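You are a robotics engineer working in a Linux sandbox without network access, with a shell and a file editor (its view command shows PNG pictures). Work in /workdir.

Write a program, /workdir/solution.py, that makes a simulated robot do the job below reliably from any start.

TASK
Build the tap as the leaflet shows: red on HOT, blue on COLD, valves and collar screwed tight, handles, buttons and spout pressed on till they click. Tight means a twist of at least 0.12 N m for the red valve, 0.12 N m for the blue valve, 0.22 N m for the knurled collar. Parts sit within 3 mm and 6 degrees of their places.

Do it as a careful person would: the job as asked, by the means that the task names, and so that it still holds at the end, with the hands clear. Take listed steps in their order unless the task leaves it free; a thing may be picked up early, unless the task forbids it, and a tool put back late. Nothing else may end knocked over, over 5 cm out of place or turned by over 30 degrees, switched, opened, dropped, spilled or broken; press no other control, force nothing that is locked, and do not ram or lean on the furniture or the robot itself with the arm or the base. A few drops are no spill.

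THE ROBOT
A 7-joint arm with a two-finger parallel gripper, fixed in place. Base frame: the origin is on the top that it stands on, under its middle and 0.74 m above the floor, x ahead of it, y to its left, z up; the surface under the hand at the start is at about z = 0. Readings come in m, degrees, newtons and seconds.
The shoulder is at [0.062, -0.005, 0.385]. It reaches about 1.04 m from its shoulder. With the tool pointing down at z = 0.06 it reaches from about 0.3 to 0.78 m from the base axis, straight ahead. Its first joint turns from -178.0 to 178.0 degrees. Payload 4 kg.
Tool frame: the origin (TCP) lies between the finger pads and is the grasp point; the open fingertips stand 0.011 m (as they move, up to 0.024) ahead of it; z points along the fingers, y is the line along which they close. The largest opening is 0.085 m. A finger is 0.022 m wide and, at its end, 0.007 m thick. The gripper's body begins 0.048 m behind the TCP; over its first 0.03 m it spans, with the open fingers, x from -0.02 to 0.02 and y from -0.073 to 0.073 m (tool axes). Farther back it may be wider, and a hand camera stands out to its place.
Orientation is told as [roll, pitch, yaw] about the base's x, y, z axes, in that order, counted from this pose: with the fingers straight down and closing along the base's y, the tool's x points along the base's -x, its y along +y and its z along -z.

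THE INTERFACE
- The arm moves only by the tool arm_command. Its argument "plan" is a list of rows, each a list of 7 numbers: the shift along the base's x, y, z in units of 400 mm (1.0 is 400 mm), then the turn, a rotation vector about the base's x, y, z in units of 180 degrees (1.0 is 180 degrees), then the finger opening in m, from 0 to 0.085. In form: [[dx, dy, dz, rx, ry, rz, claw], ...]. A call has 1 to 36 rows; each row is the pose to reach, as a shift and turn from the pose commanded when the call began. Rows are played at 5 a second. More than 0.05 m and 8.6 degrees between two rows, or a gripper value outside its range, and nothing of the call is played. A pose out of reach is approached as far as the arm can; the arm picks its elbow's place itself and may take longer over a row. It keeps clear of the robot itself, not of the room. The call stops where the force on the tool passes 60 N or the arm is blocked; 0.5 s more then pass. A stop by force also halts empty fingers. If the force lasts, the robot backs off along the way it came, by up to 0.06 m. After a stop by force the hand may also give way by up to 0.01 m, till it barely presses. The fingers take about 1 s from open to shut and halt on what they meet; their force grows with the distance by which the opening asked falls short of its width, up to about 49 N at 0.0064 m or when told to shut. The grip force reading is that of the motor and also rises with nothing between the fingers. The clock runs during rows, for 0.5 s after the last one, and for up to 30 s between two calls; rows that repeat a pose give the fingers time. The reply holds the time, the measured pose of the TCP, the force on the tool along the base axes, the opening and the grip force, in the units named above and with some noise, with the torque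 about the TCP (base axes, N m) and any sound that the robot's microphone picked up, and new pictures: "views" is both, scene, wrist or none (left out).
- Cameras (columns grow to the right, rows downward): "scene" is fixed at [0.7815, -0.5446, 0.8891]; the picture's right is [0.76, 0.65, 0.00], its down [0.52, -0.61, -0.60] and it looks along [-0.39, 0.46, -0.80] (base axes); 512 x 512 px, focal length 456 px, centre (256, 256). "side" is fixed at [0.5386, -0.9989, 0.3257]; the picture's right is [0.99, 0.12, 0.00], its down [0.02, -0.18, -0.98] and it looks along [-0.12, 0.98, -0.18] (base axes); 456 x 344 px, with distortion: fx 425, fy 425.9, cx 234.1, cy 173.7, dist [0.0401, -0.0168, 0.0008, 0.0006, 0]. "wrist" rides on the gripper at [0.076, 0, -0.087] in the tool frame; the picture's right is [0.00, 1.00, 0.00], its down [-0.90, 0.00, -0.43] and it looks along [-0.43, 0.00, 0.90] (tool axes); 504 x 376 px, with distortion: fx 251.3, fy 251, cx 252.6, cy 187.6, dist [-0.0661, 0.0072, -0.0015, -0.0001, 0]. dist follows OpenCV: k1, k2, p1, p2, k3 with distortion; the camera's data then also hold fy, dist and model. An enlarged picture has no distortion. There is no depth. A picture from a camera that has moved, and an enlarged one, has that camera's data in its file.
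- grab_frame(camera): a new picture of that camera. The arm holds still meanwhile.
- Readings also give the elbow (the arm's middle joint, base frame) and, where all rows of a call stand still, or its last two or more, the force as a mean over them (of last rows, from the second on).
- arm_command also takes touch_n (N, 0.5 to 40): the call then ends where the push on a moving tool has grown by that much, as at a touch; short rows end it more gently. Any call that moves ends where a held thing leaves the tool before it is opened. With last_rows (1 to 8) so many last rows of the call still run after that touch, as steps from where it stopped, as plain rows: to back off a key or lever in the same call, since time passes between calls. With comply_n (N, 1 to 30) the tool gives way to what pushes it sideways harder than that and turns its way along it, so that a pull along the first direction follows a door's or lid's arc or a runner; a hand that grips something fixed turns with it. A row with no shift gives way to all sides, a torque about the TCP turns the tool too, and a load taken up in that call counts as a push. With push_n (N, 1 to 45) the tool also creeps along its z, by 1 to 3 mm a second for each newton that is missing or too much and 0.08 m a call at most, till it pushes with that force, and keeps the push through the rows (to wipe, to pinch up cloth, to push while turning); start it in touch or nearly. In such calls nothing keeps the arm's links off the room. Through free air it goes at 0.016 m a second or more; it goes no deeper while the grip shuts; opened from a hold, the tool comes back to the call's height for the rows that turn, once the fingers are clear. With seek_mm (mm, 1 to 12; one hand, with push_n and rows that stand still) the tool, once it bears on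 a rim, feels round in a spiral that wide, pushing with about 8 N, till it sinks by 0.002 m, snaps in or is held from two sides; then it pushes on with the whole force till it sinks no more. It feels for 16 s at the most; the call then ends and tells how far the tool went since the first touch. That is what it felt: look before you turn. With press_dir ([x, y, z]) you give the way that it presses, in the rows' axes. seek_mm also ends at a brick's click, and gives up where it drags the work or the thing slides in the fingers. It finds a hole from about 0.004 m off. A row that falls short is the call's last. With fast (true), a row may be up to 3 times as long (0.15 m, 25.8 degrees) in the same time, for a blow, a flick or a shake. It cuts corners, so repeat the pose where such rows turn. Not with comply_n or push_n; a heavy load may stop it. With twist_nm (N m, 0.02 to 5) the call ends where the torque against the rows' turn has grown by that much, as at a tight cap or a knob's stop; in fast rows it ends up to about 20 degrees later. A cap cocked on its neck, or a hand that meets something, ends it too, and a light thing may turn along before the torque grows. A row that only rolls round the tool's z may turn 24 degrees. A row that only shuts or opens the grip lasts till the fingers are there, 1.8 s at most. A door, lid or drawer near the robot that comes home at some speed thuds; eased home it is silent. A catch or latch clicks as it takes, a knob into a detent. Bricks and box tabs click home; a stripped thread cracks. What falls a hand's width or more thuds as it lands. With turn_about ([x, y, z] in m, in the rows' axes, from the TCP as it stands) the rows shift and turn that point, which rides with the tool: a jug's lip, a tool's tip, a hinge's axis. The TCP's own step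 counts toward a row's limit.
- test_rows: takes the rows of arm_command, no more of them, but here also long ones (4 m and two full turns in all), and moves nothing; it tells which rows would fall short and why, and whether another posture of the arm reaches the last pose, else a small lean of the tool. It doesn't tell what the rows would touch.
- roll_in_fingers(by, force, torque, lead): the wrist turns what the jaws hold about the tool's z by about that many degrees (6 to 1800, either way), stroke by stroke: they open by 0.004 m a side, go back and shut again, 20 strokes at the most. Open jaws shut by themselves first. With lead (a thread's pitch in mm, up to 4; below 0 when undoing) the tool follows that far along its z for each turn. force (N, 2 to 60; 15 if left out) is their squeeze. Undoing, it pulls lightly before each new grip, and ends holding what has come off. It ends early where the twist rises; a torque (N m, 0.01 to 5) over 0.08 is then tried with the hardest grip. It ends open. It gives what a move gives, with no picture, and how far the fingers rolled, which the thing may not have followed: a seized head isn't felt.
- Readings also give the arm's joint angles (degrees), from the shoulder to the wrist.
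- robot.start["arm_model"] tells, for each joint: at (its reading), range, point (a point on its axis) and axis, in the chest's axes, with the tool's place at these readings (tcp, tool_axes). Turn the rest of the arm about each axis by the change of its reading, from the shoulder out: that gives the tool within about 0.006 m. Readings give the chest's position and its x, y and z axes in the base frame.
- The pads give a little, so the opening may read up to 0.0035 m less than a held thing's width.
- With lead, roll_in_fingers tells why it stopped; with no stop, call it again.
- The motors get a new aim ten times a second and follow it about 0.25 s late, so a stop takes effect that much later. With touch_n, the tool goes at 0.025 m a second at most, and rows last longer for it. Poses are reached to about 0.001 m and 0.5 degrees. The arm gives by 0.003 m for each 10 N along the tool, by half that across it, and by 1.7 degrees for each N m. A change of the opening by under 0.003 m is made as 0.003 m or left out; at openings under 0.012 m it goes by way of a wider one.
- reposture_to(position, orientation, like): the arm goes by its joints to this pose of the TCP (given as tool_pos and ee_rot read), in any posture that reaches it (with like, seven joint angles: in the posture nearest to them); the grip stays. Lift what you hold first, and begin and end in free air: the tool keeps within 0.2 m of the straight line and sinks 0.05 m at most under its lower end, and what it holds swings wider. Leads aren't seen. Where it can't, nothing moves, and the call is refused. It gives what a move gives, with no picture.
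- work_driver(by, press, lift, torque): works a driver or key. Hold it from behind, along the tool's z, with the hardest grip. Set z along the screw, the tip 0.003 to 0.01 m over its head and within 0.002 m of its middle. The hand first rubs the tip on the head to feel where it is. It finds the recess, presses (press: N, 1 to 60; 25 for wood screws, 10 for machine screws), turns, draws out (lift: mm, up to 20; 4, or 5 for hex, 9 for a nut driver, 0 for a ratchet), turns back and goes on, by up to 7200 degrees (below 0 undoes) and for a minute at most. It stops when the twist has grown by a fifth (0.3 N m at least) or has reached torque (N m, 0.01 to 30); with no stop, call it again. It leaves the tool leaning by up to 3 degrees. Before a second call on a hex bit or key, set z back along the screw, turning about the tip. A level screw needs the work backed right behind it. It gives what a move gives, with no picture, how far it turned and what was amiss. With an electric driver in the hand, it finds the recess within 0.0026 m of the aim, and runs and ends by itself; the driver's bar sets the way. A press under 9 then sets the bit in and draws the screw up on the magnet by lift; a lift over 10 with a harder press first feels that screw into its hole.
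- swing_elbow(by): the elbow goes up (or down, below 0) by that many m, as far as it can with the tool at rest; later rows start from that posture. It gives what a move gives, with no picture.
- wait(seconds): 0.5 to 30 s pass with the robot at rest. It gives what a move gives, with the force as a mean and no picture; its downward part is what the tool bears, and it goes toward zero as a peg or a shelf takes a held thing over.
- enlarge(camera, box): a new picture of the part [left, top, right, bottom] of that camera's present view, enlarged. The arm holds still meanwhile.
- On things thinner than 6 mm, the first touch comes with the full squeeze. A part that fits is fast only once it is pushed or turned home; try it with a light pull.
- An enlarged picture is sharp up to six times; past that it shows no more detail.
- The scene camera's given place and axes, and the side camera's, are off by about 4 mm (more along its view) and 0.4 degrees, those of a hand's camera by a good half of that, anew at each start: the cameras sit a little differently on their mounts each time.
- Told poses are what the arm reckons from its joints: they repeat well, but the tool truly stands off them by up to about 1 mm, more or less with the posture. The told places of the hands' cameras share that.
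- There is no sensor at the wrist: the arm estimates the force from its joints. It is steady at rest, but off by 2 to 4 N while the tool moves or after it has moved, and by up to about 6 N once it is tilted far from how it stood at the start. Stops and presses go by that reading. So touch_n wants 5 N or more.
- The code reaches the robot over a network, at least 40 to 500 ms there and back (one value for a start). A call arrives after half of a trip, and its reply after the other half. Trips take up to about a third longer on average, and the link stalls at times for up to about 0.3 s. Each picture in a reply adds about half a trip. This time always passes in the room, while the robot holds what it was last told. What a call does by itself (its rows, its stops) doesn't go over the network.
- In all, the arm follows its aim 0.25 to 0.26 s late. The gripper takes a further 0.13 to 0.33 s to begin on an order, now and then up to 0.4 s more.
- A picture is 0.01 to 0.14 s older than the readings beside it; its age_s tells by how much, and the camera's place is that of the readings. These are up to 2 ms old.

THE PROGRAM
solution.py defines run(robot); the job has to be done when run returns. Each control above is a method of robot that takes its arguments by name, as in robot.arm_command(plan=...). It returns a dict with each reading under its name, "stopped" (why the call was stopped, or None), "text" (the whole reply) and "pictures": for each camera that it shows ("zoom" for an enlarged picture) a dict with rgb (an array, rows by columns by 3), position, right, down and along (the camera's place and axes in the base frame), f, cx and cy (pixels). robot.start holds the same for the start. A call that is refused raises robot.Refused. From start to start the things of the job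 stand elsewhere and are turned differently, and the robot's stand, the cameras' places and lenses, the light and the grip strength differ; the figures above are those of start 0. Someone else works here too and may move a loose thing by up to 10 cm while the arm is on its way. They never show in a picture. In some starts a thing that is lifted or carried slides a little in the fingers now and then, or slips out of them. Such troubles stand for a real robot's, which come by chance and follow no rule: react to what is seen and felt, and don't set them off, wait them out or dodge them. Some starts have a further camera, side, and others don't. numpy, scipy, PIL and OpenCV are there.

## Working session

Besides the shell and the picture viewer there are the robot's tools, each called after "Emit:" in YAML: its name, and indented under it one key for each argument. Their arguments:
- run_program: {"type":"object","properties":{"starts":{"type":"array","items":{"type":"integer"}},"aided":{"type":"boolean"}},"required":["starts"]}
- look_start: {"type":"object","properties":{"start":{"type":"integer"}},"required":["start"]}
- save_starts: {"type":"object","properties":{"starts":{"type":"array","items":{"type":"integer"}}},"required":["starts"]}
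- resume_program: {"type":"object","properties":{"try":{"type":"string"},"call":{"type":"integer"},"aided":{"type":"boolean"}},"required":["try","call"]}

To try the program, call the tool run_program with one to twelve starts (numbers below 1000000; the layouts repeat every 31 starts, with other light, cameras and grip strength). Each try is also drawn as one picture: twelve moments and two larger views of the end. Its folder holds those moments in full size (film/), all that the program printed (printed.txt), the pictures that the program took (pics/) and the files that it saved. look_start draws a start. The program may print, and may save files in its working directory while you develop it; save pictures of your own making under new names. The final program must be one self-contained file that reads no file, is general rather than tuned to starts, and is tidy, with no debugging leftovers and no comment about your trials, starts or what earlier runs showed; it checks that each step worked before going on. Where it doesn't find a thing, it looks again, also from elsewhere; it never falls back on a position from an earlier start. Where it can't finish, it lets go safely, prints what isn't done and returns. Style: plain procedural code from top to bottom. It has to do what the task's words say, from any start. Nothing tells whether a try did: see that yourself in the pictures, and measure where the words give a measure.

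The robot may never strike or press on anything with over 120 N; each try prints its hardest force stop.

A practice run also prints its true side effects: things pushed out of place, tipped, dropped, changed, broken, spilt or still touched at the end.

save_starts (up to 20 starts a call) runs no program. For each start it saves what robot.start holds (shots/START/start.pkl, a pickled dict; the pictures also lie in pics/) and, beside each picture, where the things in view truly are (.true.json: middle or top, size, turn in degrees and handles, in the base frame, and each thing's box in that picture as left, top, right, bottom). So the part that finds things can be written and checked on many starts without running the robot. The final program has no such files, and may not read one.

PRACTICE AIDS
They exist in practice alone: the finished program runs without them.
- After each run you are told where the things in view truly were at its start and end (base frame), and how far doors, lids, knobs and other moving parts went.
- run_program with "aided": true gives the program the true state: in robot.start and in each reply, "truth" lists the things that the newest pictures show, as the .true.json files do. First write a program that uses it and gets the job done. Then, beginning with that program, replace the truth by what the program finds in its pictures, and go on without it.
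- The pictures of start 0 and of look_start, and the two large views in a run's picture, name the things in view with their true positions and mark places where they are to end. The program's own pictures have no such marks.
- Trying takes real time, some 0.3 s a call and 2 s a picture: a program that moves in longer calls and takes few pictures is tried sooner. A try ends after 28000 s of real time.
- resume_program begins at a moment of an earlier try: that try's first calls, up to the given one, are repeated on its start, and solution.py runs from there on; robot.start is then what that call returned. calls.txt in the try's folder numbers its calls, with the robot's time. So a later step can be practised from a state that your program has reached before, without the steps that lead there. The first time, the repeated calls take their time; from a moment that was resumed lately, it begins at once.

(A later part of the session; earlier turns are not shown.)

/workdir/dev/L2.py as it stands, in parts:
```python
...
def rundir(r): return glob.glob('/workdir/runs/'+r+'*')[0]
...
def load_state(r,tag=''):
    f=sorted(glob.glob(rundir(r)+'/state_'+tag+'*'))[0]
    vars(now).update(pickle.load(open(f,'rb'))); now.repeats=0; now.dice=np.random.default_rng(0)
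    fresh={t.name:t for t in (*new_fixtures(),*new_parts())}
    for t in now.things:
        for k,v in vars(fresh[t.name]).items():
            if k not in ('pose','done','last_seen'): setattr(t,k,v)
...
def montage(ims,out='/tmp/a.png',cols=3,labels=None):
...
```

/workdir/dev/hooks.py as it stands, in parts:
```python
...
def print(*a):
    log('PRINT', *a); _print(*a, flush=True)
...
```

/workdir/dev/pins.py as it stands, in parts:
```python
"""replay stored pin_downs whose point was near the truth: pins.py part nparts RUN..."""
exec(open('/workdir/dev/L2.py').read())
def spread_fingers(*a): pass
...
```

```bash
cd /workdir && cat dev/L2.py; cat dev/seg.sh; dev/seg.sh 047_start54 72 147 230 | grep -v "fit #\|look \[" | head -130
```

```text
import glob,json,sys,os,pickle,re,time
sys.path.insert(0,'/workdir/dev')
src=''.join(open(f).read() for f in sorted(glob.glob('/workdir/src/[a-y]_*.py')))
open('/tmp/all.py','w').write(src); exec(compile(src,'/tmp/all.py','exec'))
from PIL import Image
np.set_printoptions(precision=4,suppress=True,linewidth=200)
NOARM=block((0,1),(0,1),(-900,-899),PLAIN)
def rundir(r): return glob.glob('/workdir/runs/'+r+'*')[0]
def loadp(f):
    p=json.load(open(f.replace('.png','.json'))); p['rgb']=np.array(Image.open(f).convert('RGB')); return p
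def load_state(r,tag=''):
    f=sorted(glob.glob(rundir(r)+'/state_'+tag+'*'))[0]
    vars(now).update(pickle.load(open(f,'rb'))); now.repeats=0; now.dice=np.random.default_rng(0)
    fresh={t.name:t for t in (*new_fixtures(),*new_parts())}
    for t in now.things:
        for k,v in vars(fresh[t.name]).items():
            if k not in ('pose','done','last_seen'): setattr(t,k,v)
def V(r,n,cam=None):
    calls=[int(l.split()[0]) for l in open(rundir(r)+'/calls.txt') if 'enlarge' in l]
    p=loadp(sorted(glob.glob(rundir(r)+'/pics/*_zoom.png'),key=lambda f:int(os.path.basename(f).split('_')[0]))[calls.index(n)])
    cam=cam or ('scene' if p['rgb'].shape[0]==512 else 'wrist')
    c=now.cameras[cam]; v=new_view(p,camera_pose(p)@c.fix,c.grey,NOARM); v.camera=cam; return v
def thing(name): return [t for t in now.things if name in t.name][0]
def overlay(view,meshes,k=1,sp=3,cover=None):
    im=cv2.resize(view.rgb,None,fx=k,fy=k,interpolation=cv2.INTER_CUBIC)
    for m in meshes:
        pts,n=contour(view,m,sp,cover)
        if len(pts)==0: continue
        uv=pixels(view,pts); o,w=edge_offsets(view,uv,n,1.0)
        for (u,v),ww in zip(uv*k,w):
            cv2.circle(im,(int((u-.5)*16),int((v-.5)*16)),8,(0,255,0) if ww>0.4 else (255,0,255),-1,cv2.LINE_AA,4)
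    return im
def montage(ims,out='/tmp/a.png',cols=3,labels=None):
    h=max(i.shape[0] for i in ims); w=max(i.shape[1] for i in ims)
    rows=(len(ims)+cols-1)//cols
    M=np.zeros((rows*h,cols*w,3),np.uint8)
    for k,i in enumerate(ims):
        if labels is not None:
            i=np.ascontiguousarray(i).copy(); cv2.putText(i,str(labels[k]),(4,16),0,0.5,(0,0,0),3); cv2.putText(i,str(labels[k]),(4,16),0,0.5,(255,255,0),1)
        M[(k//cols)*h:(k//cols)*h+i.shape[0],(k%cols)*w:(k%cols)*w+i.shape[1]]=i
    Image.fromarray(M).save(out)
def P(pose):
    pose=inverse(now.tap.pose)@pose
    return '(%.1f %.1f %.1f | yaw %.1f tilt %.1f)' % (*(pose[:3, 3] / MM), heading(pose[:, 0]), angle_between(pose[:3, 2], Z))
def likes(r,word):
    out=[]
    for l in open(glob.glob(rundir(r)+'/log.txt')[0] if glob.glob(rundir(r)+'/log.txt') else rundir(r)+'/printed.txt'):
        m=re.search(r' c(\d+) .* like (\w+) (.*?) ([\d.]+) \(',l)
        if m and word in m[3]: out.append((int(m[1]),m[2],m[3],float(m[4])))
    return out
#!/bin/bash
# seg.sh RUN from to : log lines between calls
f=$(ls -d /workdir/runs/$1*|head -1)/log.txt
awk -v a=$2 -v b=$3 '{match($0,/ c[0-9]+/); c=substr($0,RSTART+2,RLENGTH-2)+0; if(c>=a&&c<=b)print}' $f | grep -v "   look " | sed -E 's/ r[0-9]+ +cpu[0-9]+ *//; s/ +/ /g; s/stopped in row/row/; s/the force on the tool changed by as much as.*/TOUCH/' | cut -c1-${4:-190}
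[ 106 c72 ] . arm_c 2 (354.1 -197.9 389.7 | yaw 5.4 tilt 15.0) w85.0 F [ 0. -0.4 0.7] J [-39 50 1 34 -1 81 0] 
[ 106 c72 ] FIND AGAIN red valve on HOT
[ 106 c74 ] PIN red valve on HOT [-253. -147. 12.]
[ 106 c74 ] route 2 0.02
[ 112 c75 ] . repos 0 (273.9 251.3 451.0 | yaw -12.2 tilt 57.9) w85.0 F [ 1.3 -0.6 -0.6] J [-15 42 0 64 -55 34 6] 
[ 116 c76 ] . repos 0 (116.4 269.3 351.3 | yaw -49.9 tilt 50.5) w85.0 F [ 3.3 -1.1 0.4] J [ 10 33 2 94 -109 -12 12] 
[ 120 c77 ] . repos 0 (-237.0 -74.4 232.0 | yaw -70.9 tilt 30.0) w85.0 F [ 1.1 0.7 -1. ] J [ 31 25 -3 123 -162 -60 17] 
[ 121 c78 ] . arm_c 2 (-266.9 -105.7 164.6 | yaw -70.9 tilt 30.2) w85.0 F [ 1.8 -0.8 0.8] J [ 36 34 -3 132 -159 -44 7] 
[ 121 c79 ] route 2 0.02
[ 127 c80 ] . repos 0 (-334.9 -94.6 189.0 | yaw -10.9 tilt 59.7) w85.0 F [ 2.3 -2.5 -0.8] J [ 90 50 -2 129 -147 -62 -1] 
[ 128 c81 ] . arm_c 2 (-365.8 -125.4 122.5 | yaw -11.1 tilt 60.2) w85.0 F [ 3.9 -0.8 0.3] J [ 96 61 -4 125 -151 -56 -7] 
[ 128 c82 ] like wrist red valve on HOT 0.75 (-238.4 -121.7 19.9 | yaw -29.4 tilt 107.0)
[ 128 c82 ] like wrist red valve on HOT 0.15 (-268.5 -140.4 12.5 | yaw 89.1 tilt 89.9)
[ 128 c82 ] like wrist red valve on HOT 0.15 (-255.5 -137.4 0.8 | yaw 62.7 tilt 1.5)
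[ 128 c82 ] like wrist red valve on HOT 0.18 (-250.5 -153.4 11.6 | yaw 160.2 tilt 89.6)
[ 128 c82 ] like wrist red valve on HOT 0.15 (-242.4 -114.7 13.9 | yaw 8.2 tilt 93.1)
[ 128 c82 ] like wrist red valve on HOT 0.76 (-238.4 -121.6 20.1 | yaw -29.1 tilt 107.4)
[ 128 c82 ] like wrist red valve on HOT 0.15 (-208.9 -124.1 18.1 | yaw 82.4 tilt 160.8)
[ 128 c82 ] like wrist red valve on HOT 0.44 (-237.7 -121.3 19.4 | yaw -31.9 tilt 112.6)
[ 128 c82 ] like wrist red valve on HOT 0.15 (-200.1 -124.3 -14.7 | yaw -43.9 tilt 14.0)
[ 128 c82 ] like wrist red valve on HOT 0.50 (-238.6 -122.0 19.8 | yaw -35.1 tilt 103.4)
[ 128 c82 ] PINNED red valve on HOT (array([-252.7, -144.2, 11.7]), '(-238.4 -121.6 20.1 | yaw -29.1 tilt 107.4)') 
[ 128 c82 ] plan red valve on HOT NO GRIP
[ 146 c83 ] . arm_c 1 (-365.7 -125.1 122.7 | yaw -11.1 tilt 60.0) w0.0 F [ 4.1 -0.5 0.4] J [ 96 61 -4 125 -151 -56 -7] 
[ 146 c83 ] route 3 0.02
[ 152 c84 ] . arm_c 3 (-334.5 -94.0 189.3 | yaw -11.1 tilt 59.8) w0.0 F [ 2. -1.4 -2.7] J [ 90 50 -3 129 -147 -62 -1] 
[ 152 c84 ] route 3 0.02
[ 157 c85 ] . repos 0 (-293.5 63.6 160.5 | yaw 9.1 tilt 34.3) w0.0 F [ 0.3 -1. -1.8] J [ 63 37 -3 131 -114 -40 18] 
[ 159 c86 ] . repos 0 (-222.2 138.5 211.5 | yaw 32.5 tilt 29.0) w0.0 F [-0.7 1.4 -1.4] J [ 39 24 2 133 -84 -15 39] 
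[ 162 c87 ] . repos 0 (-188.6 47.9 162.7 | yaw 63.7 tilt 14.4) w0.0 F [-0.7 0.2 0. ] J [ 11 27 0 135 -52 8 59] 
[ 165 c88 ] . repos 0 (-221.5 -125.5 153.7 | yaw 90.0 tilt 20.0) w0.0 F [-0.4 0.2 0.9] J [-14 30 1 137 -20 32 78] 
[ 166 c89 ] . arm_c 2 (-221.9 -126.4 112.8 | yaw 90.0 tilt 20.2) w0.0 F [-1.1 -1.4 2.1] J [-17 38 -2 138 -22 23 82] 
[ 168 c90 ] . arm_c 2 (-240.8 -126.9 61.9 | yaw 90.0 tilt 20.1) w0.0 F [-1.2 -0.5 0. ] J [-20 50 -9 141 -26 8 84] 
[ 170 c91 ] . arm_c 9 (-239.6 -125.9 48.8 | yaw 90.0 tilt 20.1) w0.0 F [-0.8 0.3 1.8] J [-21 52 -10 140 -25 6 84] {'touch_n': 6} >> row 9: TOUCH
[ 171 c92 ] . arm_c 1 (-240.4 -126.5 47.7 | yaw 90.0 tilt 20.1) w0.0 F [1.4 1.4 4.7] J [-21 53 -10 140 -25 5 84] 
[ 178 c93 ] . arm_c 26 (-169.5 -198.0 46.1 | yaw 89.9 tilt 20.0) w0.0 F [ 0.2 -0.2 -0.3] J [-33 51 -1 134 -14 15 91] {'touch_n': 20} 
[ 179 c94 ] . arm_c 1 (-170.1 -198.2 59.0 | yaw 90.0 tilt 20.0) w0.0 F [-1.1 -0.3 -1.8] J [-32 49 0 134 -14 17 91] 
[ 180 c95 ] . arm_c 2 (-150.5 -197.5 112.9 | yaw 89.9 tilt 19.9) w0.0 F [-1.2 0.1 -1.4] J [-30 39 4 131 -13 30 90] 
[ 180 c95 ] PIN red valve on HOT [-182. -215. 12.]
[ 182 c96 ] . arm_c 1 (-150.3 -197.4 113.0 | yaw 90.0 tilt 20.0) w85.0 F [-0.8 0. -1.5] J [-30 39 4 131 -12 31 90] 
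[ 182 c96 ] route 2 0.02
[ 186 c97 ] . repos 0 (-81.9 -76.9 106.9 | yaw 36.2 tilt 7.4) w85.0 F [-1.7 0.1 0.2] J [-13 36 3 134 -56 9 62] 
[ 189 c98 ] . repos 0 (-79.4 -86.5 125.7 | yaw -19.1 tilt 16.1) w85.0 F [ 1.9 0. -0.4] J [ 2 34 1 136 -101 -14 36] 
[ 193 c99 ] . repos 0 (-194.9 -171.9 163.9 | yaw -73.4 tilt 29.9) w85.0 F [ 1.8 -1.8 -0.1] J [ 17 32 -2 139 -145 -38 9] 
[ 194 c100] . arm_c 1 (-193.9 -172.5 163.7 | yaw -73.3 tilt 29.9) w85.0 F [ 1.2 -1.4 0. ] J [ 17 32 -2 139 -145 -38 9] 
[ 194 c101] route 2 0.02
[ 200 c102] . repos 0 (15.2 -184.4 181.2 | yaw -48.9 tilt 41.6) w85.0 F [ 0.7 -0.5 -0.3] J [ 0 37 1 134 -95 -41 7] 
[ 203 c103] . repos 0 (184.5 -173.3 208.8 | yaw -19.8 tilt 54.5) w85.0 F [ 1.7 -0.6 -1.5] J [-17 42 2 129 -43 -47 2] 
[ 207 c104] . repos 0 (264.1 -153.2 222.2 | yaw 18.9 tilt 62.9) w85.0 F [ 2.9 -1.7 -2. ] J [-37 47 0 124 6 -54 2] 
[ 211 c105] . repos 0 (228.3 -154.1 203.5 | yaw 60.0 tilt 64.4) w85.0 F [ 2.5 -0.5 0.2] J [-56 52 -1 119 56 -58 0] 
[ 214 c106] . repos 0 (80.1 -205.5 160.0 | yaw 89.1 tilt 61.6) w85.0 F [ 1.3 -0.5 0. ] J [-74 57 0 114 106 -64 -2] 
[ 218 c107] . repos 0 (-148.6 -324.4 121.4 | yaw 106.5 tilt 60.1) w85.0 F [ 2.8 -1.4 0.1] J [-93 62 0 109 156 -69 -4] 
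[ 219 c108] . arm_c 1 (-149.7 -324.7 121.4 | yaw 106.6 tilt 60.1) w85.0 F [ 1.4 -1.1 -1.2] J [-93 62 0 109 156 -69 -4] 
[ 219 c109] like wrist red valve on HOT 0.02 (-154.7 -227.9 0.4 | yaw 50.9 tilt 1.1)
[ 219 c109] like wrist red valve on HOT 0.06 (-170.5 -145.7 12.3 | yaw 2.1 tilt 89.5)
[ 219 c109] like wrist red valve on HOT 0.04 (-216.6 -165.7 12.9 | yaw 47.7 tilt 90.7)
[ 219 c109] like wrist red valve on HOT 0.05 (-153.2 -177.2 11.8 | yaw -112.3 tilt 88.3)
[ 219 c109] like wrist red valve on HOT 0.02 (-149.0 -250.1 11.6 | yaw -162.4 tilt 88.7)
[ 219 c109] like wrist red valve on HOT 0.15 (-235.8 -155.7 28.0 | yaw 5.3 tilt 75.3)
[ 219 c109] like wrist red valve on HOT 0.15 (-217.1 -128.9 23.3 | yaw 74.4 tilt 55.8)
[ 219 c109] like wrist red valve on HOT 0.11 (-231.4 -190.7 54.9 | yaw -163.0 tilt 157.6)
[ 219 c109] like wrist red valve on HOT 0.15 (-210.1 -145.1 49.4 | yaw 58.5 tilt 149.3)
[ 219 c109] like wrist red valve on HOT 0.10 (-219.7 -127.3 32.8 | yaw 51.9 tilt 72.6)
[ 219 c109] PINNED red valve on HOT None 
[ 229 c110] . arm_c 2 (-150.2 -325.0 202.0 | yaw 106.5 tilt 59.8) w85.0 F [ 1.1 -0.8 -1.1] J [-93 50 1 112 157 -77 -8] 
[ 229 c110] FIND AGAIN red valve on HOT
[ 229 c112] match red valve on HOT 0.52 (-234.7 -132.5 12.4 | yaw -30.1 tilt 90.0)
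[ 229 c112] PIN red valve on HOT [-249. -157. 12.]
[ 229 c112] route 2 0.02
[ 235 c113] . repos 0 (-205.8 -167.0 165.2 | yaw 165.3 tilt 30.0) w85.0 F [-1.4 -1.8 0.4] J [-33 33 0 133 162 -43 -10] 
[ 236 c114] . arm_c 1 (-206.3 -167.8 164.9 | yaw 165.2 tilt 30.0) w85.0 F [-0.3 -1.8 1.5] J [-34 33 0 133 162 -43 -10] 
[ 236 c115] route 2 0.02
[ 240 c116] . repos 0 (-196.4 -239.0 151.2 | yaw 135.3 tilt 44.9) w85.0 F [ 1.1 -1. 0.5] J [-64 45 3 127 158 -53 -3] 
[ 243 c117] . repos 0 (-208.0 -300.5 142.2 | yaw 106.1 tilt 59.9) w85.0 F [ 0.7 -0.3 0.2] J [-96 57 3 121 157 -63 2] 
[ 244 c118] . arm_c 1 (-218.7 -267.1 122.6 | yaw 106.1 tilt 60.0) w85.0 F [-0.5 -2.2 0.9] J [-95 61 1 125 154 -55 5] 
[ 244 c119] like wrist red valve on HOT 0.71 (-238.6 -132.6 12.2 | yaw -23.6 tilt 90.8)
[ 244 c119] like wrist red valve on HOT 0.15 (-244.4 -168.3 12.9 | yaw -177.0 tilt 90.9)
[ 244 c119] like wrist red valve on HOT 0.16 (-262.0 -152.0 12.6 | yaw 93.1 tilt 88.3)
[ 244 c119] like wrist red valve on HOT 0.17 (-258.4 -159.3 12.6 | yaw 134.1 tilt 89.9)
[ 244 c119] like wrist red valve on HOT 0.17 (-240.5 -146.3 -0.5 | yaw 67.6 tilt 1.8)
[ 244 c119] like wrist red valve on HOT 0.70 (-238.7 -132.4 12.1 | yaw -25.4 tilt 91.2)
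[ 244 c119] like wrist red valve on HOT 0.71 (-238.5 -132.5 12.3 | yaw -23.8 tilt 91.5)
[ 244 c119] like wrist red valve on HOT 0.24 (-245.1 -136.8 -6.0 | yaw 11.6 tilt 60.4)
[ 244 c119] like wrist red valve on HOT 0.23 (-240.9 -139.6 22.9 | yaw -32.5 tilt 158.3)
[ 244 c119] like wrist red valve on HOT 0.16 (-248.5 -169.0 11.4 | yaw -174.8 tilt 110.7)
[ 244 c119] PINNED red valve on HOT (array([-249.8, -158.1, 11.6]), '(-238.5 -132.5 12.3 | yaw -23.8 tilt 91.5)') 
[ 244 c119] plan red valve on HOT NO GRIP
[ 259 c120] . arm_c 1 (-218.4 -267.5 122.5 | yaw 106.1 tilt 59.9) w0.0 F [-0.5 -2.1 0.9] J [-95 61 1 125 154 -55 5] 
[ 259 c120] route 3 0.02
[ 261 c121] . arm_c 2 (-218.8 -267.4 163.0 | yaw 106.1 tilt 59.8) w0.0 F [-0.2 -1.6 -1.7] J [-95 54 2 128 155 -59 2] 
[ 261 c121] route 3 0.02
[ 264 c122] . repos 0 (-60.1 -218.6 113.8 | yaw 124.6 tilt 36.2) w0.0 F [ 0.1 0.4 -0.1] J [-68 46 2 130 118 -39 24] 
[ 267 c123] . repos 0 (10.4 -164.4 117.0 | yaw 131.5 tilt 21.1) w0.0 F [-2.2 -0.6 -0.8] J [-44 38 0 133 80 -18 47] 
[ 270 c124] . repos 0 (-71.2 -133.2 95.0 | yaw 139.1 tilt 4.8) w0.0 F [-0.1 -0.7 -0.4] J [-18 38 0 136 51 2 61] 
[ 274 c125] . repos 0 (-239.6 -137.3 110.5 | yaw 149.9 tilt 19.9) w0.0 F [ 0.6 -2. 0.5] J [ 6 38 -1 138 9 23 89] 
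[ 275 c126] . arm_c 1 (-238.6 -137.7 110.5 | yaw 149.9 tilt 19.9) w0.0 F [ 0.2 -0.9 0.3] J [ 6 38 -1 138 9 23 89] 
[ 276 c127] . arm_c 2 (-247.8 -155.1 59.2 | yaw 149.9 tilt 19.9) w0.0 F [ 0.1 -0.9 1. ] J [ 8 50 2 142 11 9 88] 
[ 279 c128] . arm_c 9 (-247.9 -154.8 47.8 | yaw 149.9 tilt 19.9) w0.0 F [-0.4 -0.8 2. ] J [ 8 52 2 141 11 7 87] {'touch_n': 6} >> row 9: TOUCH
[ 280 c129] . arm_c 1 (-248.1 -155.0 47.7 | yaw 149.9 tilt 19.9) w0.0 F [ 0.4 -1.4 6.6] J [ 8 52 2 141 11 7 87] 
[ 286 c130] . arm_c 26 (-177.2 -226.0 45.2 | yaw 149.9 tilt 19.9) w0.0 F [-0.3 1.2 0.2] J [ -8 52 10 140 23 6 97] {'touch_n': 20} 
[ 287 c131] . arm_c 1 (-176.7 -225.5 58.0 | yaw 149.9 tilt 19.8) w0.0 F [-1.1 -1.5 -1.7] J [ -9 50 9 140 23 8 97] 
[ 288 c132] . arm_c 2 (-167.6 -209.0 109.5 | yaw 149.9 tilt 19.8) w0.0 F [-0.5 -0.8 -0.7] J [-12 38 3 138 21 23 98] 
[ 288 c132] PIN red valve on HOT [-179. -229. 12.]
[ 291 c133] . arm_c 1 (-167.5 -208.7 109.8 | yaw 149.8 tilt 20.2) w84.8 F [-0.5 0.2 -1.2] J [-12 39 2 137 20 24 98] 
[ 291 c133] route 2 0.02
[ 294 c134] . repos 0 (-54.3 -238.2 103.4 | yaw 133.6 tilt 5.5) w84.8 F [-0.2 0.5 -0.8] J [-35 36 1 138 60 4 65] 
[ 298 c135] . repos 0 (-54.1 -250.9 124.1 | yaw 119.0 tilt 16.0) w84.8 F [ 1.4 -0.7 -1. ] J [-58 34 0 139 104 -16 26] 
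[ 301 c136] . repos 0 (-170.0 -271.4 164.1 | yaw 102.3 tilt 30.1) w84.8 F [ 0.8 -1.2 -0.6] J [-78 32 3 140 144 -38 -7] 
[ 302 c137] . arm_c 1 (-170.3 -272.3 164.0 | yaw 102.4 tilt 30.1) w84.8 F [ 1.3 -0.6 -0.8] J [-78 32 3 140 144 -38 -7] 
[ 302 c138] route 2 0.02
[ 307 c139] . repos 0 (42.7 -190.7 188.7 | yaw 75.9 tilt 44.2) w84.8 F [-1. 0.2 -0.5] J [-64 37 2 132 94 -45 -5] 
[ 311 c140] . repos 0 (235.4 -168.0 242.3 | yaw 47.6 tilt 62.0) w84.8 F [ 1.8 -1.5 0.4] J [-50 43 2 124 41 -53 -2] 
[ 315 c141] . repos 0 (334.6 -203.7 283.0 | yaw -6.3 tilt 74.8) w84.8 F [ 3.4 -0.5 -0.5] J [-34 48 3 116 -10 -59 -1] 
[ 319 c142] . repos 0 (294.7 -249.9 265.6 | yaw -77.5 tilt 76.8) w84.8 F [ 4.4 -3.2 -1.2] J [-20 53 1 109 -61 -67 2] 
[ 322 c143] . repos 0 (119.5 -235.9 189.6 | yaw -103.0 tilt 67.9) w84.8 F [ 1.9 -3.6 0.2] J [ -5 59 1 101 -113 -74 5] 
[ 326 c144] . repos 0 (-144.6 -119.1 121.1 | yaw -107.4 tilt 59.9) w84.8 F [ 0.7 -2.4 -0.6] J [ 7 64 -2 93 -162 -82 5] 
[ 327 c145] . arm_c 1 (-143.0 -119.9 121.4 | yaw -107.5 tilt 59.9) w84.8 F [ 0.1 -2. -0.1] J [ 7 64 -2 93 -162 -82 5] 
[ 327 c146] like wrist red valve on HOT 0.03 (-151.7 -242.2 0.3 | yaw 74.7 tilt 1.2)
[ 327 c146] like wrist red valve on HOT 0.02 (-172.1 -224.3 13.1 | yaw 78.6 tilt 91.2)
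[ 327 c146] like wrist red valve on HOT 0.03 (-127.2 -250.5 13.6 | yaw -110.7 tilt 91.7)
[ 327 c146] like wrist red valve on HOT 0.02 (-147.8 -224.7 11.2 | yaw -22.2 tilt 88.1)
[ 327 c146] like wrist red valve on HOT 0.02 (-170.5 -247.9 12.1 | yaw 137.7 tilt 90.2)
[ 327 c146] like wrist red valve on HOT 0.00 (-215.5 -312.5 53.8 | yaw 87.5 tilt 116.0)
[ 327 c146] like wrist red valve on HOT 0.03 (-137.5 -236.3 -34.9 | yaw 45.8 tilt 10.8)
[ 327 c146] like wrist red valve on HOT 0.04 (-147.4 -255.8 -31.6 | yaw -148.1 tilt 33.2)
[ 327 c146] like wrist red valve on HOT 0.01 (-211.3 -321.1 35.9 | yaw 127.7 tilt 72.0)
[ 327 c146] like wrist red valve on HOT 0.08 (-242.3 -232.9 68.3 | yaw 7.4 tilt 153.0)
[ 327 c146] PINNED red valve on HOT None 
[ 338 c147] . arm_c 2 (-143.0 -119.7 202.2 | yaw -107.5 tilt 59.6) w84.8 F [ 0.7 -1.4 -1.8] J [ 7 54 -2 96 -163 -89 8] 
[ 338 c147] FIND AGAIN red valve on HOT
```

```bash
cd /workdir && ls runs/047_start54/pics | sed -n 40,90p | tr '\n' ' '; ls runs/047_start54/*.pkl; grep KNOWN runs/047_start54/log.txt | cut -c1-200
```

```text
031_zoom.png 032_zoom.json 032_zoom.png 033_zoom.json 033_zoom.png 034_zoom.json 034_zoom.png 036_zoom.json 036_zoom.png 037_zoom.json 037_zoom.png 038_zoom.json 038_zoom.png 040_zoom.json 040_zoom.png 041_zoom.json 041_zoom.png 042_zoom.json 042_zoom.png 043_zoom.json 043_zoom.png 044_zoom.json 044_zoom.png 046_zoom.json 046_zoom.png 047_zoom.json 047_zoom.png 048_zoom.json 048_zoom.png 049_zoom.json 049_zoom.png 050_zoom.json 050_zoom.png 051_zoom.json 051_zoom.png 053_zoom.json 053_zoom.png 057_zoom.json 057_zoom.png 058_zoom.json 058_zoom.png 059_zoom.json 059_zoom.png 063_zoom.json 063_zoom.png 067_zoom.json 067_zoom.png 068_zoom.json 068_zoom.png 069_zoom.json 069_zoom.png runs/047_start54/state_00_c71.pkl
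runs/047_start54/state_01_c412.pkl
runs/047_start54/state_02_c475.pkl
runs/047_start54/state_03_c498.pkl
runs/047_start54/state_04_c539.pkl
runs/047_start54/state_05_c566.pkl
runs/047_start54/state_06_c595.pkl
runs/047_start54/state_07_c623.pkl
runs/047_start54/state_08_c652.pkl
runs/047_start54/state_09_c683.pkl
runs/047_start54/state_10_c719.pkl
runs/047_start54/state_end_c751.pkl
runs/047_start54/state_lost_c110.pkl
runs/047_start54/state_lost_c147.pkl
runs/047_start54/state_lost_c175.pkl
runs/047_start54/state_lost_c241.pkl
runs/047_start54/state_lost_c282.pkl
runs/047_start54/state_lost_c318.pkl
runs/047_start54/state_lost_c511.pkl
runs/047_start54/state_lost_c72.pkl
runs/047_start54/state_pin_c112.pkl
runs/047_start54/state_pin_c132.pkl
runs/047_start54/state_pin_c149.pkl
runs/047_start54/state_pin_c169.pkl
runs/047_start54/state_pin_c177.pkl
runs/047_start54/state_pin_c200.pkl
runs/047_start54/state_pin_c226.pkl
runs/047_start54/state_pin_c243.pkl
runs/047_start54/state_pin_c267.pkl
runs/047_start54/state_pin_c284.pkl
runs/047_start54/state_pin_c303.pkl
runs/047_start54/state_pin_c320.pkl
runs/047_start54/state_pin_c341.pkl
runs/047_start54/state_pin_c367.pkl
runs/047_start54/state_pin_c430.pkl
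runs/047_start54/state_pin_c513.pkl
runs/047_start54/state_pin_c74.pkl
runs/047_start54/state_pin_c95.pkl
[ 104 c71  r91   cpu18 ]   KNOWN tap (array([ 0.5014, -0.0628,  0.0406]), -44.9, '(-0.0 0.0 -0.0 | yaw 0.0 tilt 0.0)')
[ 104 c71  r91   cpu18 ]   KNOWN leaflet (array([0.6065, 0.1533, 0.1315]), -46.5, '(-78.2 227.4 0.8 | yaw -1.6 tilt 0.1)')
[ 104 c71  r91   cpu18 ]   KNOWN rack (array([ 0.294 , -0.0317,  0.0076]), 135.0, '(-168.7 -124.4 -0.0 | yaw 180.0 tilt 0.8)')
[ 104 c71  r91   cpu18 ]   KNOWN holder (array([0.3599, 0.1517, 0.016 ]), -44.8, '(-251.6 51.8 0.5 | yaw 0.1 tilt 0.0)')
[ 104 c71  r91   cpu18 ]   KNOWN red valve on HOT None
[ 104 c71  r91   cpu18 ]   KNOWN blue valve on COLD (array([0.4819, 0.085 , 0.0122]), -137.8, '(-90.2 89.4 12.7 | yaw -92.9 tilt 90.1)')
[ 104 c71  r91   cpu18 ]   KNOWN shroud on HOT (array([ 0.4945, -0.1966,  0.0092]), 0.4, '(89.5 -99.5 -0.4 | yaw 45.4 tilt 1.2)')
[ 104 c71  r91   cpu18 ]   KNOWN shroud on COLD (array([ 0.4662, -0.1299,  0.0095]), 6.8, '(22.5 -72.2 -0.1 | yaw 51.7 tilt 1.0)')
[ 104 c71  r91   cpu18 ]   KNOWN red handle on HOT (array([ 0.5878, -0.3063,  0.0103]), 69.7, '(233.2 -111.3 -0.3 | yaw 114.6 tilt 0.3)')
[ 104 c71  r91   cpu18 ]   KNOWN blue handle on COLD (array([ 0.8733, -0.2164,  0.011 ]), 40.7, '(371.8 154.0 0.4 | yaw 85.7 tilt 0.3)')
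[ 104 c71  r91   cpu18 ]   KNOWN red button on HOT (array([ 0.3285, -0.2122,  0.0079]), 0.1, '(-16.9 -227.9 0.3 | yaw 45.0 tilt 0.2)')
[ 104 c71  r91   cpu18 ]   KNOWN blue button on COLD (array([ 0.6928, -0.3461,  0.0079]), -2.9, '(335.6 -65.3 0.3 | yaw 42.0 tilt 0.3)')
[ 104 c71  r91   cpu18 ]   KNOWN liner (array([ 0.6981, -0.2595,  0.0148]), 6.5, '(278.1 0.0 -0.4 | yaw 51.4 tilt 1.2)')
[ 104 c71  r91   cpu18 ]   KNOWN collar (array([ 0.7615, -0.4294,  0.0122]), 0.6, '(443.0 -75.5 0.4 | yaw 45.5 tilt 1.4)')
[ 104 c71  r91   cpu18 ]   KNOWN spout (array([0.321 , 0.1124, 0.0779]), -44.8, '(-251.6 51.8 4.4 | yaw 0.1 tilt 3.5)')
```

```bash
cd /workdir && cat > /tmp/v.py <<'EOF'
exec(open('/workdir/dev/L2.py').read())
r='047_start54'
load_state(r,'lost_c110')
calls=[int(l.split()[0]) for l in open(rundir(r)+'/calls.txt') if 'enlarge' in l]
files=sorted(glob.glob(rundir(r)+'/pics/*_zoom.png'),key=lambda f:int(os.path.basename(f).split('_')[0]))
sel=[c for c in calls if 73<=c<=120][:9]
print(sel)
montage([cv2.resize(np.array(Image.open(files[calls.index(c)]).convert('RGB')),None,fx=.85,fy=.85) for c in sel],labels=sel)
EOF
python /tmp/v.py
```

```text
[73, 74, 79, 82, 101, 109, 111, 112, 115]
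```

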